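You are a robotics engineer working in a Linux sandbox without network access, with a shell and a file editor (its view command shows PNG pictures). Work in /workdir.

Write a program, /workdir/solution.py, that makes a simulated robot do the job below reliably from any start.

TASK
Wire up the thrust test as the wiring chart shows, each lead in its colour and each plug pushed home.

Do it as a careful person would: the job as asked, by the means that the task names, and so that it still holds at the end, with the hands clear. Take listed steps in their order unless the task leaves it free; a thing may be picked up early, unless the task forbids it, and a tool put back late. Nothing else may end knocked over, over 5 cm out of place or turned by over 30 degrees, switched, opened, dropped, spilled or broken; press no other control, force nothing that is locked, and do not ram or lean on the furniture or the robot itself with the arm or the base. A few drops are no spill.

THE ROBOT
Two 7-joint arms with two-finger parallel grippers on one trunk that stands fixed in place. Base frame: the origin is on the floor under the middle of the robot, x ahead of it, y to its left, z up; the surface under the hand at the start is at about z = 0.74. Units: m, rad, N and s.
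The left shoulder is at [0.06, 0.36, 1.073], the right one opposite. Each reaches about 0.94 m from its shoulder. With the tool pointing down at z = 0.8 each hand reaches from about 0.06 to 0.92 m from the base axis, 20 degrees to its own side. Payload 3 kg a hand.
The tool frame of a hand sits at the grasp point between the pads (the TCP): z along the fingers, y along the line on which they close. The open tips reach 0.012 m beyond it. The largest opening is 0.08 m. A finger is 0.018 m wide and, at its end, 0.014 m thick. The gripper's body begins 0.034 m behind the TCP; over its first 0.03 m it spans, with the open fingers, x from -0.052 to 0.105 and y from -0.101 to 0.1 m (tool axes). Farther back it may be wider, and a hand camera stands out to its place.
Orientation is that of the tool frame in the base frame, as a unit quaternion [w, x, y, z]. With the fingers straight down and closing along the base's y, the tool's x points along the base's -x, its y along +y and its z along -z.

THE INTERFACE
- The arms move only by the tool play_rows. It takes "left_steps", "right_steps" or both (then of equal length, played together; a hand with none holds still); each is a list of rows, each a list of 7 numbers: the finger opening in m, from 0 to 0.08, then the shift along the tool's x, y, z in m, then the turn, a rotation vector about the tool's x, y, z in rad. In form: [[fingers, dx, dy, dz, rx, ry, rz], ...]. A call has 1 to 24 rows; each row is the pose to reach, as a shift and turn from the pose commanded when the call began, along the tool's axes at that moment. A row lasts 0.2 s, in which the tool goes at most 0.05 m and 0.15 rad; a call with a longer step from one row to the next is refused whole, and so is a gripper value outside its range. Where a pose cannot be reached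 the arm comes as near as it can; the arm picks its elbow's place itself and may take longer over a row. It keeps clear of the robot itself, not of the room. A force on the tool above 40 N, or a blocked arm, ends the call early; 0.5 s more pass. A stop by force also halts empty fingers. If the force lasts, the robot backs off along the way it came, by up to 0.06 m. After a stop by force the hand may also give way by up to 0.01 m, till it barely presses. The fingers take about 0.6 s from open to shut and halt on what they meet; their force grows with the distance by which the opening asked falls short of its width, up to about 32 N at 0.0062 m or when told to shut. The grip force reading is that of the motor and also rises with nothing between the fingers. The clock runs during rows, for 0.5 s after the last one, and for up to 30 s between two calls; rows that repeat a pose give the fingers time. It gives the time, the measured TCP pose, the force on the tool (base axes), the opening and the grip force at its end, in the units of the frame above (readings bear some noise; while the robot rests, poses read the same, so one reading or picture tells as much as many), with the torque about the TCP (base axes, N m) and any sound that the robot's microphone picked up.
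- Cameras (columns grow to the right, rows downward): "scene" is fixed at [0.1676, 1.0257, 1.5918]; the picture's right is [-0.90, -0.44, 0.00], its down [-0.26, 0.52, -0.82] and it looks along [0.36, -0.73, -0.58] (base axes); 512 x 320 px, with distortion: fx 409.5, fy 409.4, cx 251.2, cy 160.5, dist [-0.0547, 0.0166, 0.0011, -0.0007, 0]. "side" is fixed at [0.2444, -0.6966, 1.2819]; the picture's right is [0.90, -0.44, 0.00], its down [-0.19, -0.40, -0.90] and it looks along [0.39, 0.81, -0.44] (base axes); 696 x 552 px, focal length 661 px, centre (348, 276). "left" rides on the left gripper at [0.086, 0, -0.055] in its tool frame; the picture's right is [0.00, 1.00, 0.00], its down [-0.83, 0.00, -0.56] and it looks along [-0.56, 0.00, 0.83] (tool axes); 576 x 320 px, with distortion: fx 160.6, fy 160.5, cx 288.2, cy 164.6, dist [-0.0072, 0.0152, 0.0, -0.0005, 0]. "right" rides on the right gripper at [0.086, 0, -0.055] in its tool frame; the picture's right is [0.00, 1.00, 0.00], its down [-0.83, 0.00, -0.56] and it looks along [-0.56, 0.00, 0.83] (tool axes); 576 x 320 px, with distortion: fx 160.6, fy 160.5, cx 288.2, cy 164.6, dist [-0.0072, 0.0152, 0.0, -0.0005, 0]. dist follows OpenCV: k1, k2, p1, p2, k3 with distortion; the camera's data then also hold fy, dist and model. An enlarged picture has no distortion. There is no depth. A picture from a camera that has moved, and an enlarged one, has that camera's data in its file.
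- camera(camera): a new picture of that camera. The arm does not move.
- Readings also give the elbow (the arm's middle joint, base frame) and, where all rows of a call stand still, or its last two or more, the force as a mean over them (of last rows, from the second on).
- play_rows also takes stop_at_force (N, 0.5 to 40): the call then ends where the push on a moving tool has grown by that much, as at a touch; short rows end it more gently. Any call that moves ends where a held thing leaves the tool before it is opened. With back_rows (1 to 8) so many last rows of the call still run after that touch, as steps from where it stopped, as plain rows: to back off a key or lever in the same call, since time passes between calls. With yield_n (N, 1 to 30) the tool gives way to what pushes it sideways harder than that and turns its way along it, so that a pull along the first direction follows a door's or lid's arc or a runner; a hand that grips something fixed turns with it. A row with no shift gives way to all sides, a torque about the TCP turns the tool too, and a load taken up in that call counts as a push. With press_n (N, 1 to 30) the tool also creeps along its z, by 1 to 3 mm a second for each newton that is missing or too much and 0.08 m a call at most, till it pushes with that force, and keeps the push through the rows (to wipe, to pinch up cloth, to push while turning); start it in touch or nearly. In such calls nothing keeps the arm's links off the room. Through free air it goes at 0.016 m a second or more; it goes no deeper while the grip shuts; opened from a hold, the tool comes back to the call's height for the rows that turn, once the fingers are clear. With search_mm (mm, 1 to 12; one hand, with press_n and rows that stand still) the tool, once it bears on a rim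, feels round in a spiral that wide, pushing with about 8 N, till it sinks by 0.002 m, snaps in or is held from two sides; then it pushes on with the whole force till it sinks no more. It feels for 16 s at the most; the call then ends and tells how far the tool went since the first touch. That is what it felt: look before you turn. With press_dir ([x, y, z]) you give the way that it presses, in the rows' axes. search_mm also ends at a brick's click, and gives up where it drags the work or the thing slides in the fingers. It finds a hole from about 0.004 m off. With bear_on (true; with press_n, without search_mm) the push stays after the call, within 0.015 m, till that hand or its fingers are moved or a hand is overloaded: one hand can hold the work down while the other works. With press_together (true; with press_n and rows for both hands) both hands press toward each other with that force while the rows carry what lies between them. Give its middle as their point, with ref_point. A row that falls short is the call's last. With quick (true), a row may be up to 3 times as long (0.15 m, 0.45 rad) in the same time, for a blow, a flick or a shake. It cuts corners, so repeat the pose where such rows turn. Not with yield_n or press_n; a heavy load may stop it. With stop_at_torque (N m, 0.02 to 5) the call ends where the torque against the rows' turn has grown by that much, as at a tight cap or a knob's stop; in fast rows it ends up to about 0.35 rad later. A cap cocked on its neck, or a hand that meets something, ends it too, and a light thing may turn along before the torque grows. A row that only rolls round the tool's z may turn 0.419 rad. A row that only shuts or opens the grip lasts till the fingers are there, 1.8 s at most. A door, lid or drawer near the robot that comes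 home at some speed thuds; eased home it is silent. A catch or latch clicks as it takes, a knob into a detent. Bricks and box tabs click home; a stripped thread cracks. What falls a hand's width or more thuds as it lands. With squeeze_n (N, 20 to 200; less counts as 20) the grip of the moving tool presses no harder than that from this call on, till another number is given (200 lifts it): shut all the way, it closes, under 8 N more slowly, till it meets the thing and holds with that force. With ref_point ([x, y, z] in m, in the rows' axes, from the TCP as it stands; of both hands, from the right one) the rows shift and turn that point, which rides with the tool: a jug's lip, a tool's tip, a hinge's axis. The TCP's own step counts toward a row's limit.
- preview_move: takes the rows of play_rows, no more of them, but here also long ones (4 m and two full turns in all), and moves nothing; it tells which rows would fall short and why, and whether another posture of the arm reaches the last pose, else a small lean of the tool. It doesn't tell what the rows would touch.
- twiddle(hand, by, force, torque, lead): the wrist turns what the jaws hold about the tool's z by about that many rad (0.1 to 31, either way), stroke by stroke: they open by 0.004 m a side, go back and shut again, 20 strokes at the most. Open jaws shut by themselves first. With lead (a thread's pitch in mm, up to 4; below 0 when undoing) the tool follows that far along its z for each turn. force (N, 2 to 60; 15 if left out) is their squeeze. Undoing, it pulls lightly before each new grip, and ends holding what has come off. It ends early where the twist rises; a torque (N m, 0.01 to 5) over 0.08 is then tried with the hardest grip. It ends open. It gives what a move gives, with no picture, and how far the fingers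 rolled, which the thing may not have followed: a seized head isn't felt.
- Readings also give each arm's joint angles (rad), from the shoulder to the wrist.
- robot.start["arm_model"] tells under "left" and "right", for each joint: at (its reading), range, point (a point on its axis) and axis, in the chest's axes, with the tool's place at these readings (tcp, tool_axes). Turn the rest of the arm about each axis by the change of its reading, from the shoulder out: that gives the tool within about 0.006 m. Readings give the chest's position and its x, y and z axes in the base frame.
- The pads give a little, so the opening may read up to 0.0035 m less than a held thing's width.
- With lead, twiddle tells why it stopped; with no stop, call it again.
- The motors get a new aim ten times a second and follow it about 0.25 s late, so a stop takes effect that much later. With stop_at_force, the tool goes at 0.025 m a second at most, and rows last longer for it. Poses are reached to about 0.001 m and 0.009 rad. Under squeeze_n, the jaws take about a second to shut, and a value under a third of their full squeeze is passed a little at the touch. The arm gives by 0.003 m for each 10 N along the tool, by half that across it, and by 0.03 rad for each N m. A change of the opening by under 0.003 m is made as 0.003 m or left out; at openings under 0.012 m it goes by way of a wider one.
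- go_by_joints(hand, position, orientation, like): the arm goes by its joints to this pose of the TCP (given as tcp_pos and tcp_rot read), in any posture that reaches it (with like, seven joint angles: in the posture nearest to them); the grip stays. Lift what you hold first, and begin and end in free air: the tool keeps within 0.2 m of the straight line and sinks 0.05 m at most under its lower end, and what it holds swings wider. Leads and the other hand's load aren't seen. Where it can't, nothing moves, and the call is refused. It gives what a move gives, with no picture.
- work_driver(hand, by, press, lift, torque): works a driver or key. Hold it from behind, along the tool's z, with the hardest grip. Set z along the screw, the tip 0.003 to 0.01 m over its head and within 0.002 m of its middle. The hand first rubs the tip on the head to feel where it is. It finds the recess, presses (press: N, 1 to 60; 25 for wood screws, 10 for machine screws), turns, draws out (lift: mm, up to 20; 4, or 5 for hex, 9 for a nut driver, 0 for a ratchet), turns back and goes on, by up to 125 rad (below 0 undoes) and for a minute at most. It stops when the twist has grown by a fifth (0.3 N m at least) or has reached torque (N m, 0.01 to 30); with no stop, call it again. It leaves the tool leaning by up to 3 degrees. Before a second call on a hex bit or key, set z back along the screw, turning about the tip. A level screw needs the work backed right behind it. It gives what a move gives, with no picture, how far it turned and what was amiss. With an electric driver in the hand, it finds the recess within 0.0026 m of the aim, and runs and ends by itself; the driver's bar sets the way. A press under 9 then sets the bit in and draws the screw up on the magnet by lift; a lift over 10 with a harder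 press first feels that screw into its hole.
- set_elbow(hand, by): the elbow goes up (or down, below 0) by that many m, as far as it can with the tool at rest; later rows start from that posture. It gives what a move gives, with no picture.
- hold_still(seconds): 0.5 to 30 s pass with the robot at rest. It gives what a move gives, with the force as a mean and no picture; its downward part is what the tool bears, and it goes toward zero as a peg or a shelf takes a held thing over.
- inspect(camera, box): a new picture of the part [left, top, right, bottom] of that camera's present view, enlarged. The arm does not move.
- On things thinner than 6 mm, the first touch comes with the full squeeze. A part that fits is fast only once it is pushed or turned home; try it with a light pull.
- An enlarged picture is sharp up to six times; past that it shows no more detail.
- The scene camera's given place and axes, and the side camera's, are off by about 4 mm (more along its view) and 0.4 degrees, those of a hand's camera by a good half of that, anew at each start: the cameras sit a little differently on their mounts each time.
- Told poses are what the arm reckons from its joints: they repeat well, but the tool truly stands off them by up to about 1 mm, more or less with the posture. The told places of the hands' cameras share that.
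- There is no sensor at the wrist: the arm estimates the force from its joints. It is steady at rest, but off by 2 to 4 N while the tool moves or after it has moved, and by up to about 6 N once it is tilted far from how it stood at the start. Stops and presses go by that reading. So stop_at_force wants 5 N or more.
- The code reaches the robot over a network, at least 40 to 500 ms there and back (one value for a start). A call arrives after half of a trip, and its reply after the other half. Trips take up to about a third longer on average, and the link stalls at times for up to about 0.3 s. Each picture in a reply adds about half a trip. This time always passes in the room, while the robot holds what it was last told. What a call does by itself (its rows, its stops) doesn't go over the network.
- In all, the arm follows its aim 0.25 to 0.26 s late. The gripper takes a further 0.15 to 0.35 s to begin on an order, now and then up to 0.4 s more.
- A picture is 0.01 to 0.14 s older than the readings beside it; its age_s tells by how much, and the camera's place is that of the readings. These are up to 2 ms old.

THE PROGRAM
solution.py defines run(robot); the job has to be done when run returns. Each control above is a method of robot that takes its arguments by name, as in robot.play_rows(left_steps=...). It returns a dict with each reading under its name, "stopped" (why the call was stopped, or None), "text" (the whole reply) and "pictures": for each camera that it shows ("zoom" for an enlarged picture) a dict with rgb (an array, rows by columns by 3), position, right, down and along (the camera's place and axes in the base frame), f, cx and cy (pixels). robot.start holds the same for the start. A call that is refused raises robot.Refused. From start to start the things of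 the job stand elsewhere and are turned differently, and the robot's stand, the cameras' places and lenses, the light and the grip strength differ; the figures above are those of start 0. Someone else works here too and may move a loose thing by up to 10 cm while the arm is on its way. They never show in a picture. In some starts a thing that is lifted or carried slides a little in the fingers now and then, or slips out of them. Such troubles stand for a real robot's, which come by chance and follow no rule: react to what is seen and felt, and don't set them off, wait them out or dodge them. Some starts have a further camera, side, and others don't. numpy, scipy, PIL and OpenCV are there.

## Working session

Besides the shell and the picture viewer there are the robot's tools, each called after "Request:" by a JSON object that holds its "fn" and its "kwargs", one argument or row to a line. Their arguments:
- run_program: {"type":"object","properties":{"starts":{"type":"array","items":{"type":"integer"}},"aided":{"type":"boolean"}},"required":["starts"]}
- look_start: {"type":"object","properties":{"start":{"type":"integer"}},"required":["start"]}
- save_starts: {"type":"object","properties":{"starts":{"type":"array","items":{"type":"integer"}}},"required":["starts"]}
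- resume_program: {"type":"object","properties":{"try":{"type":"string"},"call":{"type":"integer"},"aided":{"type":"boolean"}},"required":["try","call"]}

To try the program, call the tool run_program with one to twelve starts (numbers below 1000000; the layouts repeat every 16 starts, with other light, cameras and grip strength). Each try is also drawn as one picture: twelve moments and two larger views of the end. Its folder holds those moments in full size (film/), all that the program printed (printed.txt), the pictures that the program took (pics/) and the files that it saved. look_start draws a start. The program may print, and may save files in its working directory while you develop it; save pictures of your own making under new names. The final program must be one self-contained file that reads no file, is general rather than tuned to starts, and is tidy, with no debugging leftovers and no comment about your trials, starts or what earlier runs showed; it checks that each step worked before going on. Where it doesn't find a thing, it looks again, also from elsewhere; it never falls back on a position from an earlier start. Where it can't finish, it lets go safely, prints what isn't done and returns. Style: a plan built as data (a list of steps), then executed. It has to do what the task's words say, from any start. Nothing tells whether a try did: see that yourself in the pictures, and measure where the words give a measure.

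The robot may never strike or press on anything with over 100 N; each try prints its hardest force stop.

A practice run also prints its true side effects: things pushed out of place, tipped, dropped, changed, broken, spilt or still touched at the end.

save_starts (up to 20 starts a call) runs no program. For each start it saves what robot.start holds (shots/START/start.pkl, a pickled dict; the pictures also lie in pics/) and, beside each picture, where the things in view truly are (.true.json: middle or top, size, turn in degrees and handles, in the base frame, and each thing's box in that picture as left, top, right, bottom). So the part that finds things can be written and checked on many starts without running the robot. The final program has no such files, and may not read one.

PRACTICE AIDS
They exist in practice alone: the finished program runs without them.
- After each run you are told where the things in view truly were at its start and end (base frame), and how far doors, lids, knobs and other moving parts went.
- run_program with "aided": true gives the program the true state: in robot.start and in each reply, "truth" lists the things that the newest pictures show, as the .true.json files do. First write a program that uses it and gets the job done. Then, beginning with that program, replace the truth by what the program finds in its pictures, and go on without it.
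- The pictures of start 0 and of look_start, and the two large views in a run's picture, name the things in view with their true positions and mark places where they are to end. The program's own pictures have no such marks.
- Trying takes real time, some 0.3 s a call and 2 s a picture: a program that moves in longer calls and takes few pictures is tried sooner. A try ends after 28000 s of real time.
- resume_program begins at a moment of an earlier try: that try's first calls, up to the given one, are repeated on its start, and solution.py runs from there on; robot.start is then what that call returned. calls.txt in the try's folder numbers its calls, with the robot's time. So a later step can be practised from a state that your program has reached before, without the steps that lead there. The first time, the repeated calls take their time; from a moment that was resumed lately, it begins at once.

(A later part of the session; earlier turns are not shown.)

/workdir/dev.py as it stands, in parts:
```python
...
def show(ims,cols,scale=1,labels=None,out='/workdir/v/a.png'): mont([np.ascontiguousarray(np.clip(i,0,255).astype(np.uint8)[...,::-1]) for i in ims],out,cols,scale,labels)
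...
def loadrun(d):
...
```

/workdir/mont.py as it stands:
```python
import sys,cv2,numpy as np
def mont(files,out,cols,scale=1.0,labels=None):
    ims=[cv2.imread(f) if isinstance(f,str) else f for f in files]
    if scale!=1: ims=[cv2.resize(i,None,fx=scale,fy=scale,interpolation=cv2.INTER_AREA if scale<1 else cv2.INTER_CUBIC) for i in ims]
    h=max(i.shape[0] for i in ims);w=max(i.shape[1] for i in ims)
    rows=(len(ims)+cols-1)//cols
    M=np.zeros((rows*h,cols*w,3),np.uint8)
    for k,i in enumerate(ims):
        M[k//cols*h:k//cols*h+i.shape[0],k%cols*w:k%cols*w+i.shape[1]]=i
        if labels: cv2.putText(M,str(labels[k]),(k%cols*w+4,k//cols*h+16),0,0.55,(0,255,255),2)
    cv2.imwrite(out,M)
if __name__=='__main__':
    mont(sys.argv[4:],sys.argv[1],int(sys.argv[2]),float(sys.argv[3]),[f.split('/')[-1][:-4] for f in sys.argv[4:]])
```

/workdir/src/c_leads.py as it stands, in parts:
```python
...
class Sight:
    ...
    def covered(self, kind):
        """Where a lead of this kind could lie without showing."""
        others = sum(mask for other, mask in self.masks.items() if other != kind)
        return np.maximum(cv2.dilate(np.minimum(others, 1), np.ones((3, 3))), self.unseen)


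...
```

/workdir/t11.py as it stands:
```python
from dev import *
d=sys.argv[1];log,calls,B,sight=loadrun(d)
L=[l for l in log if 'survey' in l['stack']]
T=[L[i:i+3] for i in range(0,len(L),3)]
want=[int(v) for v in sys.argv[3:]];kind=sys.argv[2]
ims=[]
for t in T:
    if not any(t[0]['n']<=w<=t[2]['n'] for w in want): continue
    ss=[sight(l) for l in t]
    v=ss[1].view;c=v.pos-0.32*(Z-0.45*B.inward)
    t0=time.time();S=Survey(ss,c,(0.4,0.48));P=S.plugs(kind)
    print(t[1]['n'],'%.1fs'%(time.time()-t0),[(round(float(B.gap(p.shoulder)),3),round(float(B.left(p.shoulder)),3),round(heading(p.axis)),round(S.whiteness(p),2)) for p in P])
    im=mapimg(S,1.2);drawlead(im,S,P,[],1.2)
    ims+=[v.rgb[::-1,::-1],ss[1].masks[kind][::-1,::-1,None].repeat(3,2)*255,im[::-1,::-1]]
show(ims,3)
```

Request:
{"fn": "run_program", "kwargs": {
  "starts": [3,21],
  "aided": true
}}

```text
start 3: the program ran to its end; ended at 1263 s after 711 calls; force stops 0; side effects: none; picture: runs/011_start3/film.png
truly, at the start (base frame, m): black lead middle [0.651, 0.309, 0.743]; black plug middle [0.726, 0.371, 0.746], turned -65.0 degrees; black plug middle [0.747, 0.324, 0.746], turned -65.0 degrees; green lead middle [0.613, 0.226, 0.742]; green plug middle [0.71, 0.273, 0.746], turned -78.0 degrees; green plug middle [0.72, 0.222, 0.746], turned -78.0 degrees; red lead middle [0.671, 0.148, 0.743]; red plug middle [0.763, 0.179, 0.746], turned -87.0 degrees; red plug middle [0.766, 0.127, 0.746], turned -87.0 degrees; yellow lead middle [0.654, 0.075, 0.742]; yellow plug middle [0.754, 0.055, 0.746], turned -116.0 degrees; yellow plug middle [0.732, 0.008, 0.746], turned -116.0 degrees; white lead middle [0.637, -0.067, 0.742]; white plug middle [0.751, -0.052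, 0.746], turned -96.0 degrees; white plug middle [0.745, -0.104, 0.746], turned -96.0 degrees; blue lead middle [0.639, -0.196, 0.743]
truly, at the end (base frame, m): black lead middle [0.691, 0.257, 0.756]; black plug middle [0.666, 0.353, 0.748], turned 1.0 degrees; black plug middle [0.684, 0.306, 0.747], turned -48.0 degrees; green lead middle [0.722, -0.002, 0.767]; green plug middle [0.8, 0.123, 0.78], turned -90.0 degrees; green plug middle [0.799, -0.122, 0.78], turned -90.0 degrees; red lead middle [0.716, 0.32, 0.788]; red plug middle [0.8, 0.376, 0.78], turned -90.0 degrees; red plug middle [0.8, 0.252, 0.78], turned 93.0 degrees; yellow lead middle [0.719, 0.063, 0.761]; yellow plug middle [0.8, 0.166, 0.78], turned -90.0 degrees; yellow plug middle [0.8, -0.036, 0.78], turned -90.0 degrees; white lead middle [0.724, -0.104, 0.759]; white plug middle [0.798, 0.037, 0.78], turned -89.0 degrees; white plug middle [0.798, -0.249, 0.78], turned -90.0 degrees; blue lead middle [0.718, 0.007, 0.763]
118 lines; 8 retries; [711 1263s] seated [0, 2, 4, 5, 6, 7, 8, 9, 10, 12]

start 21: the program ran to its end; ended at 1187 s after 702 calls; force stops 0; side effects: none; picture: runs/011_start21/film.png
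truly, at the start (base frame, m): black lead middle [0.573, 0.358, 0.743]; black plug middle [0.669, 0.372, 0.746], turned -97.0 degrees; black plug middle [0.663, 0.32, 0.746], turned -97.0 degrees; green lead middle [0.575, 0.211, 0.742]; green plug middle [0.67, 0.259, 0.746], turned -77.0 degrees; green plug middle [0.682, 0.208, 0.746], turned -77.0 degrees; red lead middle [0.657, 0.177, 0.744]; red plug middle [0.755, 0.197, 0.746], turned -104.0 degrees; red plug middle [0.742, 0.147, 0.746], turned -104.0 degrees; yellow lead middle [0.615, 0.001, 0.742]; yellow plug middle [0.706, 0.054, 0.746], turned -70.0 degrees; yellow plug middle [0.715, 0.004, 0.746], turned -74.0 degrees; white lead middle [0.621, -0.072, 0.742]; white plug middle [0.731, -0.04, 0.746], turned -84.0 degrees; white plug middle [0.735, -0.091, 0.746], turned -87.0 degrees; blue lead middle [0.607, -0.136, 0.744]
truly, at the end (base frame, m): black lead middle [0.713, 0.269, 0.761]; black plug middle [0.8, 0.333, 0.78], turned -90.0 degrees; black plug middle [0.8, 0.209, 0.78], turned -90.0 degrees; green lead middle [0.723, -0.003, 0.767]; green plug middle [0.8, 0.123, 0.78], turned -90.0 degrees; green plug middle [0.798, -0.122, 0.78], turned -90.0 degrees; red lead middle [0.713, 0.309, 0.764]; red plug middle [0.8, 0.376, 0.78], turned -90.0 degrees; red plug middle [0.8, 0.252, 0.78], turned -90.0 degrees; yellow lead middle [0.72, 0.063, 0.761]; yellow plug middle [0.8, 0.166, 0.78], turned -90.0 degrees; yellow plug middle [0.8, -0.036, 0.78], turned -90.0 degrees; white lead middle [0.723, -0.104, 0.759]; white plug middle [0.797, 0.037, 0.78], turned -89.0 degrees; white plug middle [0.798, -0.248, 0.78], turned -90.0 degrees; blue lead middle [0.718, 0.007, 0.762]
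118 lines; 10 retries; [702 1187s] seated [0, 1, 2, 3, 4, 5, 6, 7, 8, 9, 10, 12]
```

```bash
cd /workdir; cut -c1-190 runs/011_start3/notes.txt
```

```text
[69 74s]    pale left [0.87]
[69 74s]    pale right [0.51 0.55 0.61 0.92 0.96 0.96]
[75 81s] grey pull back 0.115 aside -0.044 at 33 of 82, best 33
[90 108s] blue pull back 0.096 aside 0.022 at 34 of 70, best 34
[105 133s] white pull back 0.115 aside -0.010 at 47 of 90, best 47
[120 160s] yellow pull back 0.115 aside -0.059 at 40 of 75, best 40
[136 189s] red pull back 0.126 aside -0.002 at 35 of 70, best 35
[151 215s] green pull back 0.079 aside 0.026 at 37 of 80, best 37
[166 242s] black pull back 0.105 aside 0.070 at 33 of 69, best 33
[182 269s] grey -> 11: gap 0.137 left -0.318 yaw 1 z 0.747 clutter 2.25
[187 276s] Setback, trying again: the grey plug is no longer where it was seen.
[194 282s] grey -> 11: gap 0.138 left -0.318 yaw 1 z 0.748 clutter 4.5
[199 288s] Setback, trying again: the grey plug is no longer where it was seen.
[206 294s] grey -> 11: gap 0.137 left -0.318 yaw 1 z 0.747 clutter 4.5
[211 300s] Setback, trying again: the grey plug is no longer where it was seen.
[218 307s] white -> 7: gap 0.165 left -0.091 yaw -1 z 0.749 clutter 0.0
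[229 328s]    lean 23.0 hold [-15.6   0.   14.3] fingers 6.9
[232 335s]    touch 7.3 [0. 1. 0.] 
[233 338s]    push 1.2 [-13.   6.   6.] snap False
[243 354s] white -> 12: gap 0.171 left -0.170 yaw -63 z 0.748 clutter 0.0
[253 379s]    lean 25.3 hold [-15.6   0.   15.6] fingers 7.9
[256 387s]    touch 7.0 [ 2.  0. -3.] 
[257 389s]    push 5.8 [ 0. -1. -3.]  True
[258 392s]    push 3.2 [-0. -0. -2.]  True
[262 400s]    lean 22.8 hold [-15.5   0.   15.9] fingers 7.9
[265 408s]    touch 4.6 [ 1. -1. -3.] 
[266 410s]    push 2.6 [-16.  -2.   2.]  False
[267 413s]    push -2.9 [-32.  -3.   4.] snap False
[276 424s] yellow -> 8: gap 0.172 left -0.049 yaw 2 z 0.745 clutter 0.0
[286 438s]    lean 21.7 hold [-15.8   0.   15.5] fingers 7.8
[289 446s]    touch 6.6 [ 2.  1. -0.] 
[290 449s]    push 0.7 [-14.  -4.   2.]  False
[291 451s]    push -1.4 [-24.  -6.   4.] snap False
[300 462s] yellow -> 4: gap 0.152 left 0.026 yaw 62 z 0.746 clutter 0.0
[311 488s]    lean 18.0 hold [-16.2   0.   13.1] fingers 7.0
[314 495s]    touch 7.2 [ 2. -0.  2.] 
[315 498s]    push 5.1 [-1.  1.  3.]  True
[316 501s]    push -0.9 [-23.   5.   9.] snap False
[326 517s] blue -> 6: gap 0.174 left -0.190 yaw -0 z 0.745 clutter 0.0
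[338 539s]    lean 22.8 hold [-15.6   0.   15.2] fingers 7.2
[341 546s]    touch 11.6 [6. 0. 1.] 
[342 563s]    search [ 5.1  0.7 -1. ] [-3. -1.  1.]  None
[343 566s]    push 2.6 [ 7. -0. -1.]  True
[344 568s]    push 0.2 [-21.   3.   4.] snap False
[354 582s] blue -> 9: gap 0.178 left -0.150 yaw -88 z 0.745 clutter 0.0
[354 582s]    rearrange behind 0.017 allowed 8 cost 0.00 by [-0.013  0.009 -0.005] turn 88 -> gap 0.175 left -0.124 yaw 0
[373 613s] blue -> 9: gap 0.175 left -0.136 yaw -42 z 0.746 clutter 0.0
[383 633s]    lean 21.9 hold [-15.8   0.   15.3] fingers 7.7
[386 641s]    touch 5.1 [ 0. -0. -3.] 
[387 644s]    push 2.4 [-15.  -3.   2.]  False
[388 646s]    push -4.7 [-28.  -6.   7.] snap False
[398 660s] black -> 3: gap 0.156 left 0.280 yaw -6 z 0.745 clutter 0.0
[408 678s]    lean 28.0 hold [-14.6   0.   17.5] fingers 7.4
[411 684s]    touch 18.2 [1. 0. 1.] 
[412 691s]    search [12.8 -0.1  5.7] [0. 1. 1.]  stopped in row 4 (left hand): it sank and bears again, or is held from two sides; the commanded pose is now the measured one
[413 693s]    push 12.5 [1. 1. 1.]  True
[414 697s]    push 1.5 [-21.   4.   3.]  False
[418 701s]    lean 29.5 hold [-12.9   0.   20.7] fingers 7.5
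[421 709s]    touch 6.0 [2. 1. 2.] 
[422 711s]    push 5.7 [1. 1. 1.]  True
[423 715s]    push -6.1 [-5.  1.  0.]  False
[425 716s] Setback, trying again: the black plug did not click into controller -.
[442 744s] black -> 3: gap 0.156 left 0.277 yaw -8 z 0.747 clutter 0.0
[452 760s]    lean 28.0 hold [-14.3   0.   16. ] fingers 6.4
[455 767s]    touch 18.9 [1. 0. 1.] 
[456 784s]    search [14.2  0.9 -6.1] [-6.  1.  3.]  None
[460 788s]    lean 29.0 hold [-13.7   0.   17.3] fingers 6.5
[463 795s]    touch 13.4 [1. 1. 1.] 
[464 812s]    search [ 1.8  4.1 -4.6] [-6.  1.  2.]  None
[465 813s]    push -2.2 [-8.  1. -1.]  False
[466 815s]    push -5.5 [-13.   2.   0.]  False
[468 817s] Setback, trying again: the black plug did not click into controller -.
[485 845s] black -> 3: gap 0.144 left 0.245 yaw -43 z 0.747 clutter 0.0
[495 862s]    lean 28.2 hold [-14.6   0.   17. ] fingers 7.1
[498 868s]    touch 19.1 [1. 0. 2.] 
[499 885s]    search [18.   6.2  1.9] [-6. -1.  4.]  None
[503 889s]    lean 30.0 hold [-13.9   0.   18.2] fingers 7.2
[506 896s]    touch 17.3 [1. 0. 1.] 
[507 913s]    search [12.9 -3.7 -4.3] [-10.   4.   1.]  None
[508 916s]    push -3.1 [-7.  1.  0.]  False
[509 918s]    push -4.9 [-16.   1.   1.]  False
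[511 920s] Setback, trying again: the black plug did not click into controller -.
[522 939s] red -> 0: gap 0.169 left 0.137 yaw 1 z 0.745 clutter 184.5
[522 939s]    rearrange behind 0.050 allowed 8 cost 0.72 by [-0.045 -0.04  -0.003] turn 32 -> gap 0.222 left 0.124 yaw 33
[537 968s] red -> 0: gap 0.222 left 0.125 yaw 32 z 0.745 clutter 0.0
[548 986s]    lean 23.4 hold [-15.4   0.   15.5] fingers 5.5
[551 993s]    touch 14.8 [3. 2. 2.] 
[552 1010s]    search [ 7.5 -0.  -2.8] [-8.  2.  2.]  None
[553 1012s]    push 2.5 [-23.   1.   5.] snap False
[562 1023s] red -> 2: gap 0.159 left 0.106 yaw -134 z 0.746 clutter 0.0
[562 1023s]    rearrange behind 0.017 allowed 8 cost 0.03 by [-0.09   0.149 -0.006] turn 134 -> gap 0.220 left 0.267 yaw 0
[582 1060s] red -> 2: gap 0.217 left 0.251 yaw -38 z 0.748 clutter 0.0
[592 1082s]    lean 15.5 hold [-16.3   0.   11. ] fingers 6.5
[595 1089s]    touch 13.7 [3. 2. 1.] 
[596 1098s]    search [ 6.9 -0.1 -3.4] [-0.  1.  2.]  stopped in row 4 (left hand): it sank and bears again, or is held from two sides; the commanded pose is now the measured one
[597 1100s]    push 5.2 [1. 1. 1.]  True
[598 1104s]    push 0.9 [ 2.  3. -1.] snap True
[607 1113s] green -> 10: gap 0.164 left 0.161 yaw -2 z 0.746 clutter 0.0
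[619 1136s]    lean 22.2 hold [-15.4   0.   15. ] fingers 7.1
[622 1143s]    touch 6.8 [ 3.  1. -3.] 
[623 1146s]    push 2.5 [-14.  -0.   2.] snap False
[633 1159s] green -> 5: gap 0.169 left 0.055 yaw 79 z 0.747 clutter 0.0
[633 1159s]    rearrange behind 0.017 allowed 8 cost 0.02 by [-0.02   0.01  -0.007] turn -79 -> gap 0.175 left 0.048 yaw 0
[652 1188s] green -> 5: gap 0.177 left 0.061 yaw 46 z 0.745 clutter 0.0
[662 1208s]    lean 22.3 hold [-15.8   0.   15.6] fingers 7.5
[665 1216s]    touch 6.8 [1. 1. 1.] 
[666 1218s]    push 0.8 [-11.   3.   4.] snap False
[673 1227s]    seat red out 1.2 share 0.61 [0.61, 0.61, 0.2, 0.18, 0.14]
[677 1230s]    seat red out 0.1 share 0.57 [0.57, 0.55, 0.09, 0.14, 0.07]
[681 1233s]    seat yellow out 0.8 share 0.52 [0.36, 0.52, 0.16, 0.23, 0.11]
[685 1236s]    seat green out 0.6 share 0.45 [0.45, 0.43, 0.18, 0.27, 0.11]
[689 1238s]    seat blue out 0.4 share 0.48 [0.48, 0.41, 0.16, 0.2, 0.11]
[693 1242s]    seat pale out 0.0 share 0.66 [0.66, 0.55, 0.16, 0.2, 0.2]
[697 1244s]    seat yellow out -0.1 share 0.34 [0.34, 0.3, 0.14, 0.16, 0.16]
[702 1254s]    seat blue out -0.4 share 0.36 [0.36, 0.3, 0.23, 0.25, 0.09]
[706 1257s]    seat green out 0.9 share 0.34 [0.34, 0.25, 0.27, 0.18, 0.05]
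[710 1260s]    seat pale out -0.5 share 0.45 [0.45, 0.3, 0.23, 0.07, 0.09]
[711 1263s] seated [0, 2, 4, 5, 6, 7, 8, 9, 10, 12]
```

```bash
cd /workdir && ls -la --time-style=full-iso runs/011_*/notes.txt runs/011_*/film.png; cut -c1-150 runs/011_start21/notes.txt | sed 's/stopped in row.*//'
```

```text
-rw-r--r-- 1 agent agent 1801666 1970-01-01 00:00:00.000000000 +0000 runs/011_start21/film.png
-rw-r--r-- 1 agent agent    8185 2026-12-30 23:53:21.224828702 +0000 runs/011_start21/notes.txt
-rw-r--r-- 1 agent agent 1846107 1970-01-01 00:00:00.000000000 +0000 runs/011_start3/film.png
-rw-r--r-- 1 agent agent    7368 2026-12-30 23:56:35.741265171 +0000 runs/011_start3/notes.txt
[69 75s]    pale left [0.66]
[69 75s]    pale right [0.41 0.42 0.47 0.49 0.7  0.71]
[75 83s] grey pull back 0.141 aside -0.070 at 34 of 61, best 34
[90 108s] blue pull back 0.064 aside -0.024 at 39 of 70, best 39
[105 134s] white pull back 0.097 aside 0.020 at 45 of 90, best 45
[120 160s] yellow pull back 0.074 aside 0.061 at 36 of 75, best 36
[136 188s] red pull back 0.114 aside -0.002 at 32 of 70, best 32
[151 213s] green pull back 0.040 aside 0.070 at 38 of 80, best 39
[173 247s] grey -> 11: gap 0.174 left -0.221 yaw 18 z 0.747 clutter 15.75
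[173 247s] grey -> 13: gap 0.172 left -0.309 yaw 11 z 0.746 clutter 0.0
[178 252s] Setback, trying again: the grey plug is no longer where it was seen.
[185 260s] grey -> 11: gap 0.174 left -0.222 yaw 17 z 0.747 clutter 20.25
[185 260s] grey -> 13: gap 0.172 left -0.309 yaw 11 z 0.747 clutter 0.0
[190 266s] Setback, trying again: the grey plug is no longer where it was seen.
[197 273s] grey -> 11: gap 0.174 left -0.221 yaw 18 z 0.746 clutter 20.25
[197 273s] grey -> 13: gap 0.172 left -0.309 yaw 11 z 0.747 clutter 0.0
[202 278s] Setback, trying again: the grey plug is no longer where it was seen.
[209 285s] white -> 12: gap 0.172 left -0.311 yaw 8 z 0.746 clutter 103.5
[209 285s] white -> 7: gap 0.168 left -0.079 yaw -4 z 0.747 clutter 0.0
[220 305s]    lean 23.0 hold [-15.4   0.   14.4] fingers 7.3
[223 312s]    touch 7.9 [-1. -1. -3.] 
[224 315s]    push 4.1 [-5.  2. -3.]  True
[225 318s]    push -0.2 [-28.   7.   2.] snap False
[235 332s] white -> 12: gap 0.165 left -0.150 yaw -59 z 0.748 clutter 0.0
[245 358s]    lean 26.4 hold [-15.3   0.   15.9] fingers 7.8
[248 366s]    touch 6.4 [-0. -1. -3.] 
[249 368s]    push 4.6 [ 0. -2. -0.]  True
[250 371s]    push -1.3 [-17.  -3.   4.] snap False
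[259 384s] yellow -> 8: gap 0.164 left -0.040 yaw -8 z 0.745 clutter 0.0
[269 399s]    lean 21.8 hold [-15.5   0.   15.9] fingers 7.7
[272 407s]    touch 5.6 [ 4. -2. -0.] 
[273 409s]    push 2.1 [-14.  -6.   5.]  False
[274 412s]    push -3.0 [-29.  -8.   6.] snap False
[283 423s] yellow -> 4: gap 0.170 left 0.037 yaw 70 z 0.745 clutter 0.0
[283 423s]    rearrange behind 0.017 allowed 8 cost 0.02 by [ 0.059  0.055 -0.005] turn -70 -> gap 0.100 left 0.075 yaw 0
[303 460s] yellow -> 4: gap 0.102 left 0.084 yaw 43 z 0.745 clutter 0.0
[313 479s]    lean 22.1 hold [-15.6   0.   15.3] fingers 7.4
[316 486s]    touch 11.5 [ 0.  0. -3.] 
[317 503s]    search [ 4.5 -0.7 -1.2] [-6. -2. -5.]  None
[318 505s]    push 0.7 [-18.   1.  -2.] snap False
[328 520s] blue -> 6: gap 0.163 left -0.176 yaw 4 z 0.746 clutter 0.0
[340 540s]    lean 22.6 hold [-15.7   0.   14.8] fingers 7.5
[343 547s]    touch 12.2 [ 1. -1. -2.] 
[344 564s]    search [ 5.5 -0.8 -0.9] [-6. -4. -3.]  None
[345 567s]    push 4.7 [-4. -4. -4.]  True
[346 570s]    push 0.1 [-30.  -0.   0.] snap False
[356 583s] blue -> 9: gap 0.208 left -0.115 yaw -95 z 0.746 clutter 0.0
[356 583s]    rearrange behind 0.017 allowed 8 cost 0.00 by [ 0.014 -0.026 -0.006] turn 95 -> gap 0.175 left -0.124 yaw 0
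[375 615s] blue -> 9: gap 0.176 left -0.136 yaw -42 z 0.745 clutter 0.0
[385 636s]    lean 22.6 hold [-15.6   0.   16. ] fingers 7.9
[388 644s]    touch 5.4 [ 1. -2. -3.] 
[389 646s]    push 0.9 [-10.  -3.   2.] snap False
[399 662s] black -> 3: gap 0.138 left 0.273 yaw -7 z 0.746 clutter 0.0
[409 677s]    lean 26.8 hold [-14.7   0.   16.6] fingers 7.1
[412 684s]    touch 18.6 [-3. -1. -1.] 
[413 690s]    search [12.5 -0.9  3.1] [-4.  1. -4.]  
[414 692s]    push 11.4 [-3.  1. -4.]  True
[415 694s]    push 11.3 [-7.  1. -0.]  True
[419 698s]    lean 28.1 hold [-14.3   0.   17.3] fingers 7.1
[422 705s]    touch 18.0 [-3. -1. -4.] 
[423 710s]    search [11.9 -1.1  3.7] [-3. -0. -3.]  
[424 713s]    push 11.4 [-3. -0. -3.]  True
[425 715s]    push 10.6 [-2.  0. -3.]  True
[427 717s] Setback, trying again: the black plug did not click into controller -.
[438 737s] black -> 3: gap 0.139 left 0.274 yaw 5 z 0.744 clutter 0.0
[448 752s]    lean 26.9 hold [-15.    0.   16.7] fingers 7.5
[451 759s]    touch 11.1 [ 2.  0. -4.] 
[452 765s]    search [ 6.4 -0.7  0.6] [-2.  0. -2.]  
[453 768s]    push 5.3 [-3. -0. -0.]  True
[454 771s]    push -0.2 [-29.   4.   7.] snap False
[463 782s] black -> 1: gap 0.138 left 0.314 yaw 52 z 0.744 clutter 0.0
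[473 802s]    lean 26.0 hold [-15.2   0.   16.9] fingers 6.6
[476 809s]    touch 13.3 [ 1. -1. -3.] 
[477 819s]    search [ 6.9 -1.2 -1.1] [-3. -3. -4.]  
[478 821s]    push 6.7 [-3. -2. -3.]  True
[479 824s]    push 1.5 [-31.  -1.   2.] snap False
[488 835s] red -> 0: gap 0.164 left 0.133 yaw -24 z 0.746 clutter 193.5
[488 835s]    rearrange behind 0.090 allowed 8 cost 0.86 by [-0.051 -0.031 -0.002] turn 22 -> gap 0.216 left 0.135 yaw -2
[503 863s] red -> 0: gap 0.216 left 0.137 yaw -1 z 0.746 clutter 0.0
[514 880s]    lean 22.0 hold [-15.6   0.   15.1] fingers 6.3
[517 887s]    touch 11.5 [-0.  1. -2.] 
[518 904s]    search [ 6.  -0.9 -2.5] [-12.   4.  -8.]  None
[519 907s]    push 0.9 [-27.   4.  -5.] snap False
[528 917s] red -> 2: gap 0.189 left 0.111 yaw -108 z 0.749 clutter 0.0
[539 941s]    lean 32.7 hold [-14.    0.   14.9] fingers 5.7
[542 948s]    touch 19.7 [-4. -0. -2.] 
[543 952s]    search [ 7.6 -1.1 -1.6] [-4. -0. -1.]  
[544 954s]    push 5.4 [-2. -1. -3.]  True
[545 958s]    push 1.7 [-31.   1.   2.] snap False
[554 968s] green -> 10: gap 0.169 left 0.158 yaw -15 z 0.746 clutter 0.0
[566 990s]    lean 22.0 hold [-15.5   0.   16. ] fingers 7.9
[569 996s]    touch 16.5 [-1. -2. -0.] 
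[570 1000s]    search [ 3.9 -0.2 -1.2] [-0. -2. -0.]  
[571 1002s]    push 1.2 [-14.  -3.   2.] snap False
[581 1014s] green -> 5: gap 0.173 left 0.060 yaw 81 z 0.747 clutter 0.0
[581 1014s]    rearrange behind 0.017 allowed 8 cost 0.01 by [-0.001  0.02  -0.007] turn -81 -> gap 0.160 left 0.062 yaw 0
[600 1046s] green -> 5: gap 0.133 left 0.052 yaw 31 z 0.747 clutter 56.25
[600 1046s]    rearrange behind 0.050 allowed 8 cost 0.44 by [-0.058 -0.017 -0.005] turn -16 -> gap 0.185 left 0.022 yaw 15
[615 1075s] green -> 5: gap 0.203 left 0.036 yaw 60 z 0.744 clutter 0.0
[615 1075s]    rearrange behind 0.017 allowed 8 cost 0.02 by [ 0.02   0.026 -0.004] turn -60 -> gap 0.175 left 0.047 yaw 0
[634 1108s] green -> 5: gap 0.159 left 0.047 yaw 33 z 0.746 clutter 0.0
[644 1127s]    lean 22.6 hold [-15.4   0.   16.3] fingers 7.8
[647 1134s]    touch 10.7 [-2. -0. -2.] 
[648 1138s]    push 1.7 [-17.   5.   1.]  False
[649 1140s]    push -3.2 [-35.   8.   6.] snap False
[656 1149s]    seat red out 0.4 share 0.68 [0.68, 0.64, 0.16, 0.09, 0.07]
[660 1151s]    seat black out -0.3 share 0.59 [0.59, 0.43, 0.14, 0.11, 0.09]
[664 1153s]    seat red out 0.1 share 0.64 [0.64, 0.64, 0.16, 0.09, 0.09]
[668 1157s]    seat black out -0.9 share 0.73 [0.73, 0.18, 0.07, 0.18, 0.05]
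[672 1159s]    seat yellow out 0.6 share 0.55 [0.39, 0.55, 0.27, 0.25, 0.14]
[676 1162s]    seat green out -0.1 share 0.41 [0.41, 0.3, 0.09, 0.05, 0.02]
[680 1165s]    seat blue out -0.3 share 0.52 [0.52, 0.45, 0.18, 0.09, 0.07]
[684 1167s]    seat pale out -0.3 share 0.73 [0.73, 0.64, 0.23, 0.09, 0.05]
[688 1169s]    seat yellow out -0.2 share 0.32 [0.32, 0.3, 0.11, 0.07, 0.05]
[693 1179s]    seat blue out 0.8 share 0.52 [0.52, 0.5, 0.2, 0.18, 0.05]
[697 1182s]    seat green out 1.6 share 0.43 [0.43, 0.43, 0.18, 0.16, 0.05]
[701 1184s]    seat pale out -0.1 share 0.61 [0.61, 0.32, 0.16, 0.18, 0.05]
[702 1187s] seated [0, 1, 2, 3, 4, 5, 6, 7, 8, 9, 10, 12]
```

```bash
cd /workdir && cat > t13.py <<'EOF'
from dev import *
# pictures with masks: run kind call...
ims=[];lab=[]
args=sys.argv[1:]
while args:
    d,kind,ns=args[:3];args=args[3:]
    log,calls,B,sight=loadrun('runs/'+d)
    for l in log:
        if l['n'] in eval(ns+','):
            s=sight(l);m=np.dstack([s.masks[kind],s.masks[kind],np.maximum(s.masks[kind],0.5*s.covered(kind))])*255
            ims+=[s.view.rgb[::-1,::-1],m[::-1,::-1]];lab+=[l['n'],'']
show(ims,4,0.8,lab)
EOF
python3 t13.py 011_start3 pale 185,187 011_start21 pale 176,178 011_start3 black 408,418 011_start21 black 409,448; cat t9.py
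```

```text
from dev import *
for d in sys.argv[1:]:
  log,calls,B,sight=loadrun(d);out=[]
  for l in [l for l in log if 'look_at_hold' in l['stack']]:
    _,c,sh,ax=l['tag'];s=sight(l);k=kind_of(c);exp=Plug(sh,ax);h=fit_hold(s,k,exp);v=s.view
    if h is None: out.append('%s%d None'%(c[:3],l['n']));continue
    above=np.cross(ax,-Y);m=v.tool_rot@h.middle+v.tool_pos;a=v.tool_rot@h.axis
    T=[t for t in trueplugs(l['truth']) if np.linalg.norm(t[1]-m)<0.015]
    out.append('%s%d h%.1f p%.0f'%(c[:3],l['n'],1e3*(h.middle-exp.middle)@above,np.degrees(h.axis@above))+(' T%.0f'%(abs(np.degrees(np.arcsin(a[2])))-abs(90-T[0][3])) if T else ''))
  print(' | '.join(out))
```

View /workdir/v/a.png

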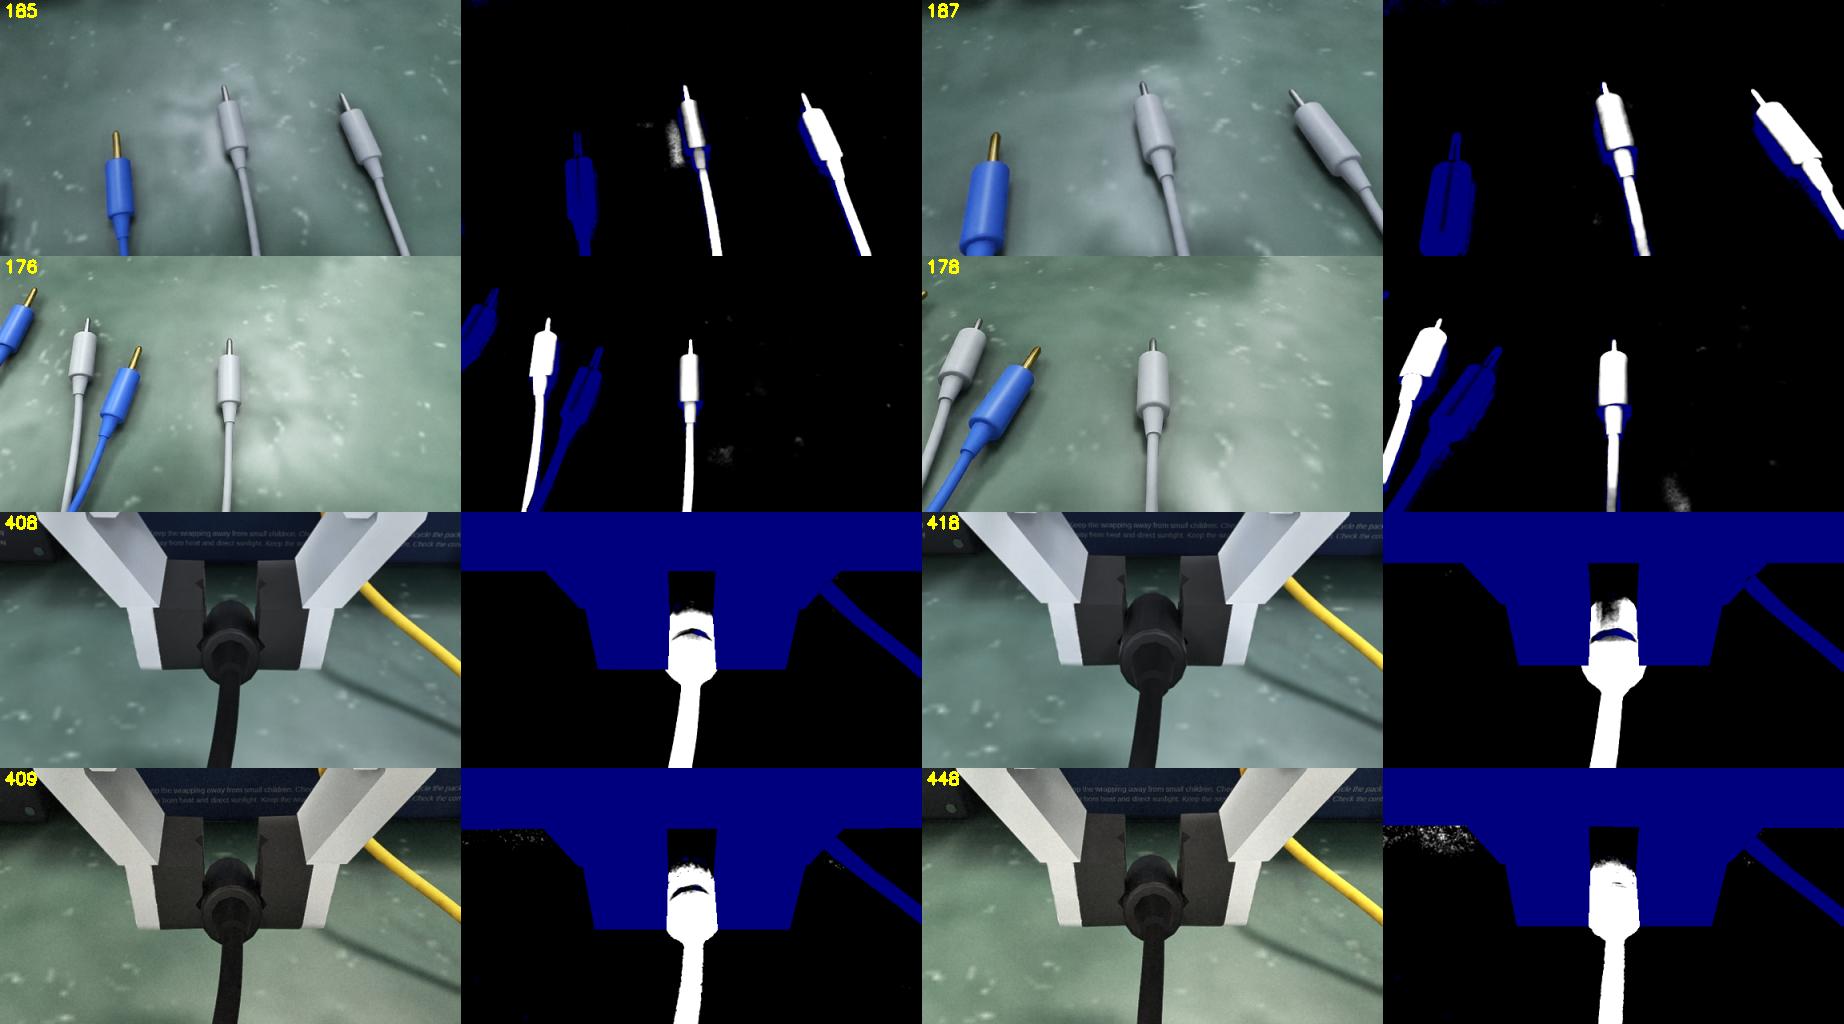

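```bash
cd /workdir && python3 t11.py runs/011_start21 pale 60 67 73 103 171 207 233
```

```text
61 1.1s [(0.064, -0.135, 3, 0.71), (0.067, -0.083, 7, 0.7), (0.017, -0.207, -4, 0.43), (0.022, -0.258, -5, 0.49)]
67 1.2s [(0.018, -0.206, -3, 0.41), (0.063, -0.135, 4, 0.72), (0.022, -0.258, -4, 0.47)]
73 1.0s [(0.068, -0.084, 6, 0.75), (0.064, -0.135, 4, 0.75), (0.023, -0.258, -4, 0.47), (0.019, -0.206, -3, 0.41)]
103 1.2s [(0.063, -0.135, 3, 0.72), (0.172, -0.309, 12, 0.57), (0.067, -0.083, 6, 0.72), (0.174, -0.222, 17, 0.56)]
171 1.2s [(0.165, -0.137, -1, 0.72), (0.174, -0.221, 18, 0.56), (0.168, -0.078, -2, 0.72), (0.172, -0.309, 11, 0.56)]
207 1.2s [(0.165, -0.137, -2, 0.78), (0.172, -0.311, 8, 0.6), (0.168, -0.079, -4, 0.78), (0.173, -0.223, 14, 0.58)]
233 1.0s [(0.165, -0.15, -58, 0.73), (0.172, -0.309, 10, 0.56), (0.174, -0.222, 16, 0.55)]
```

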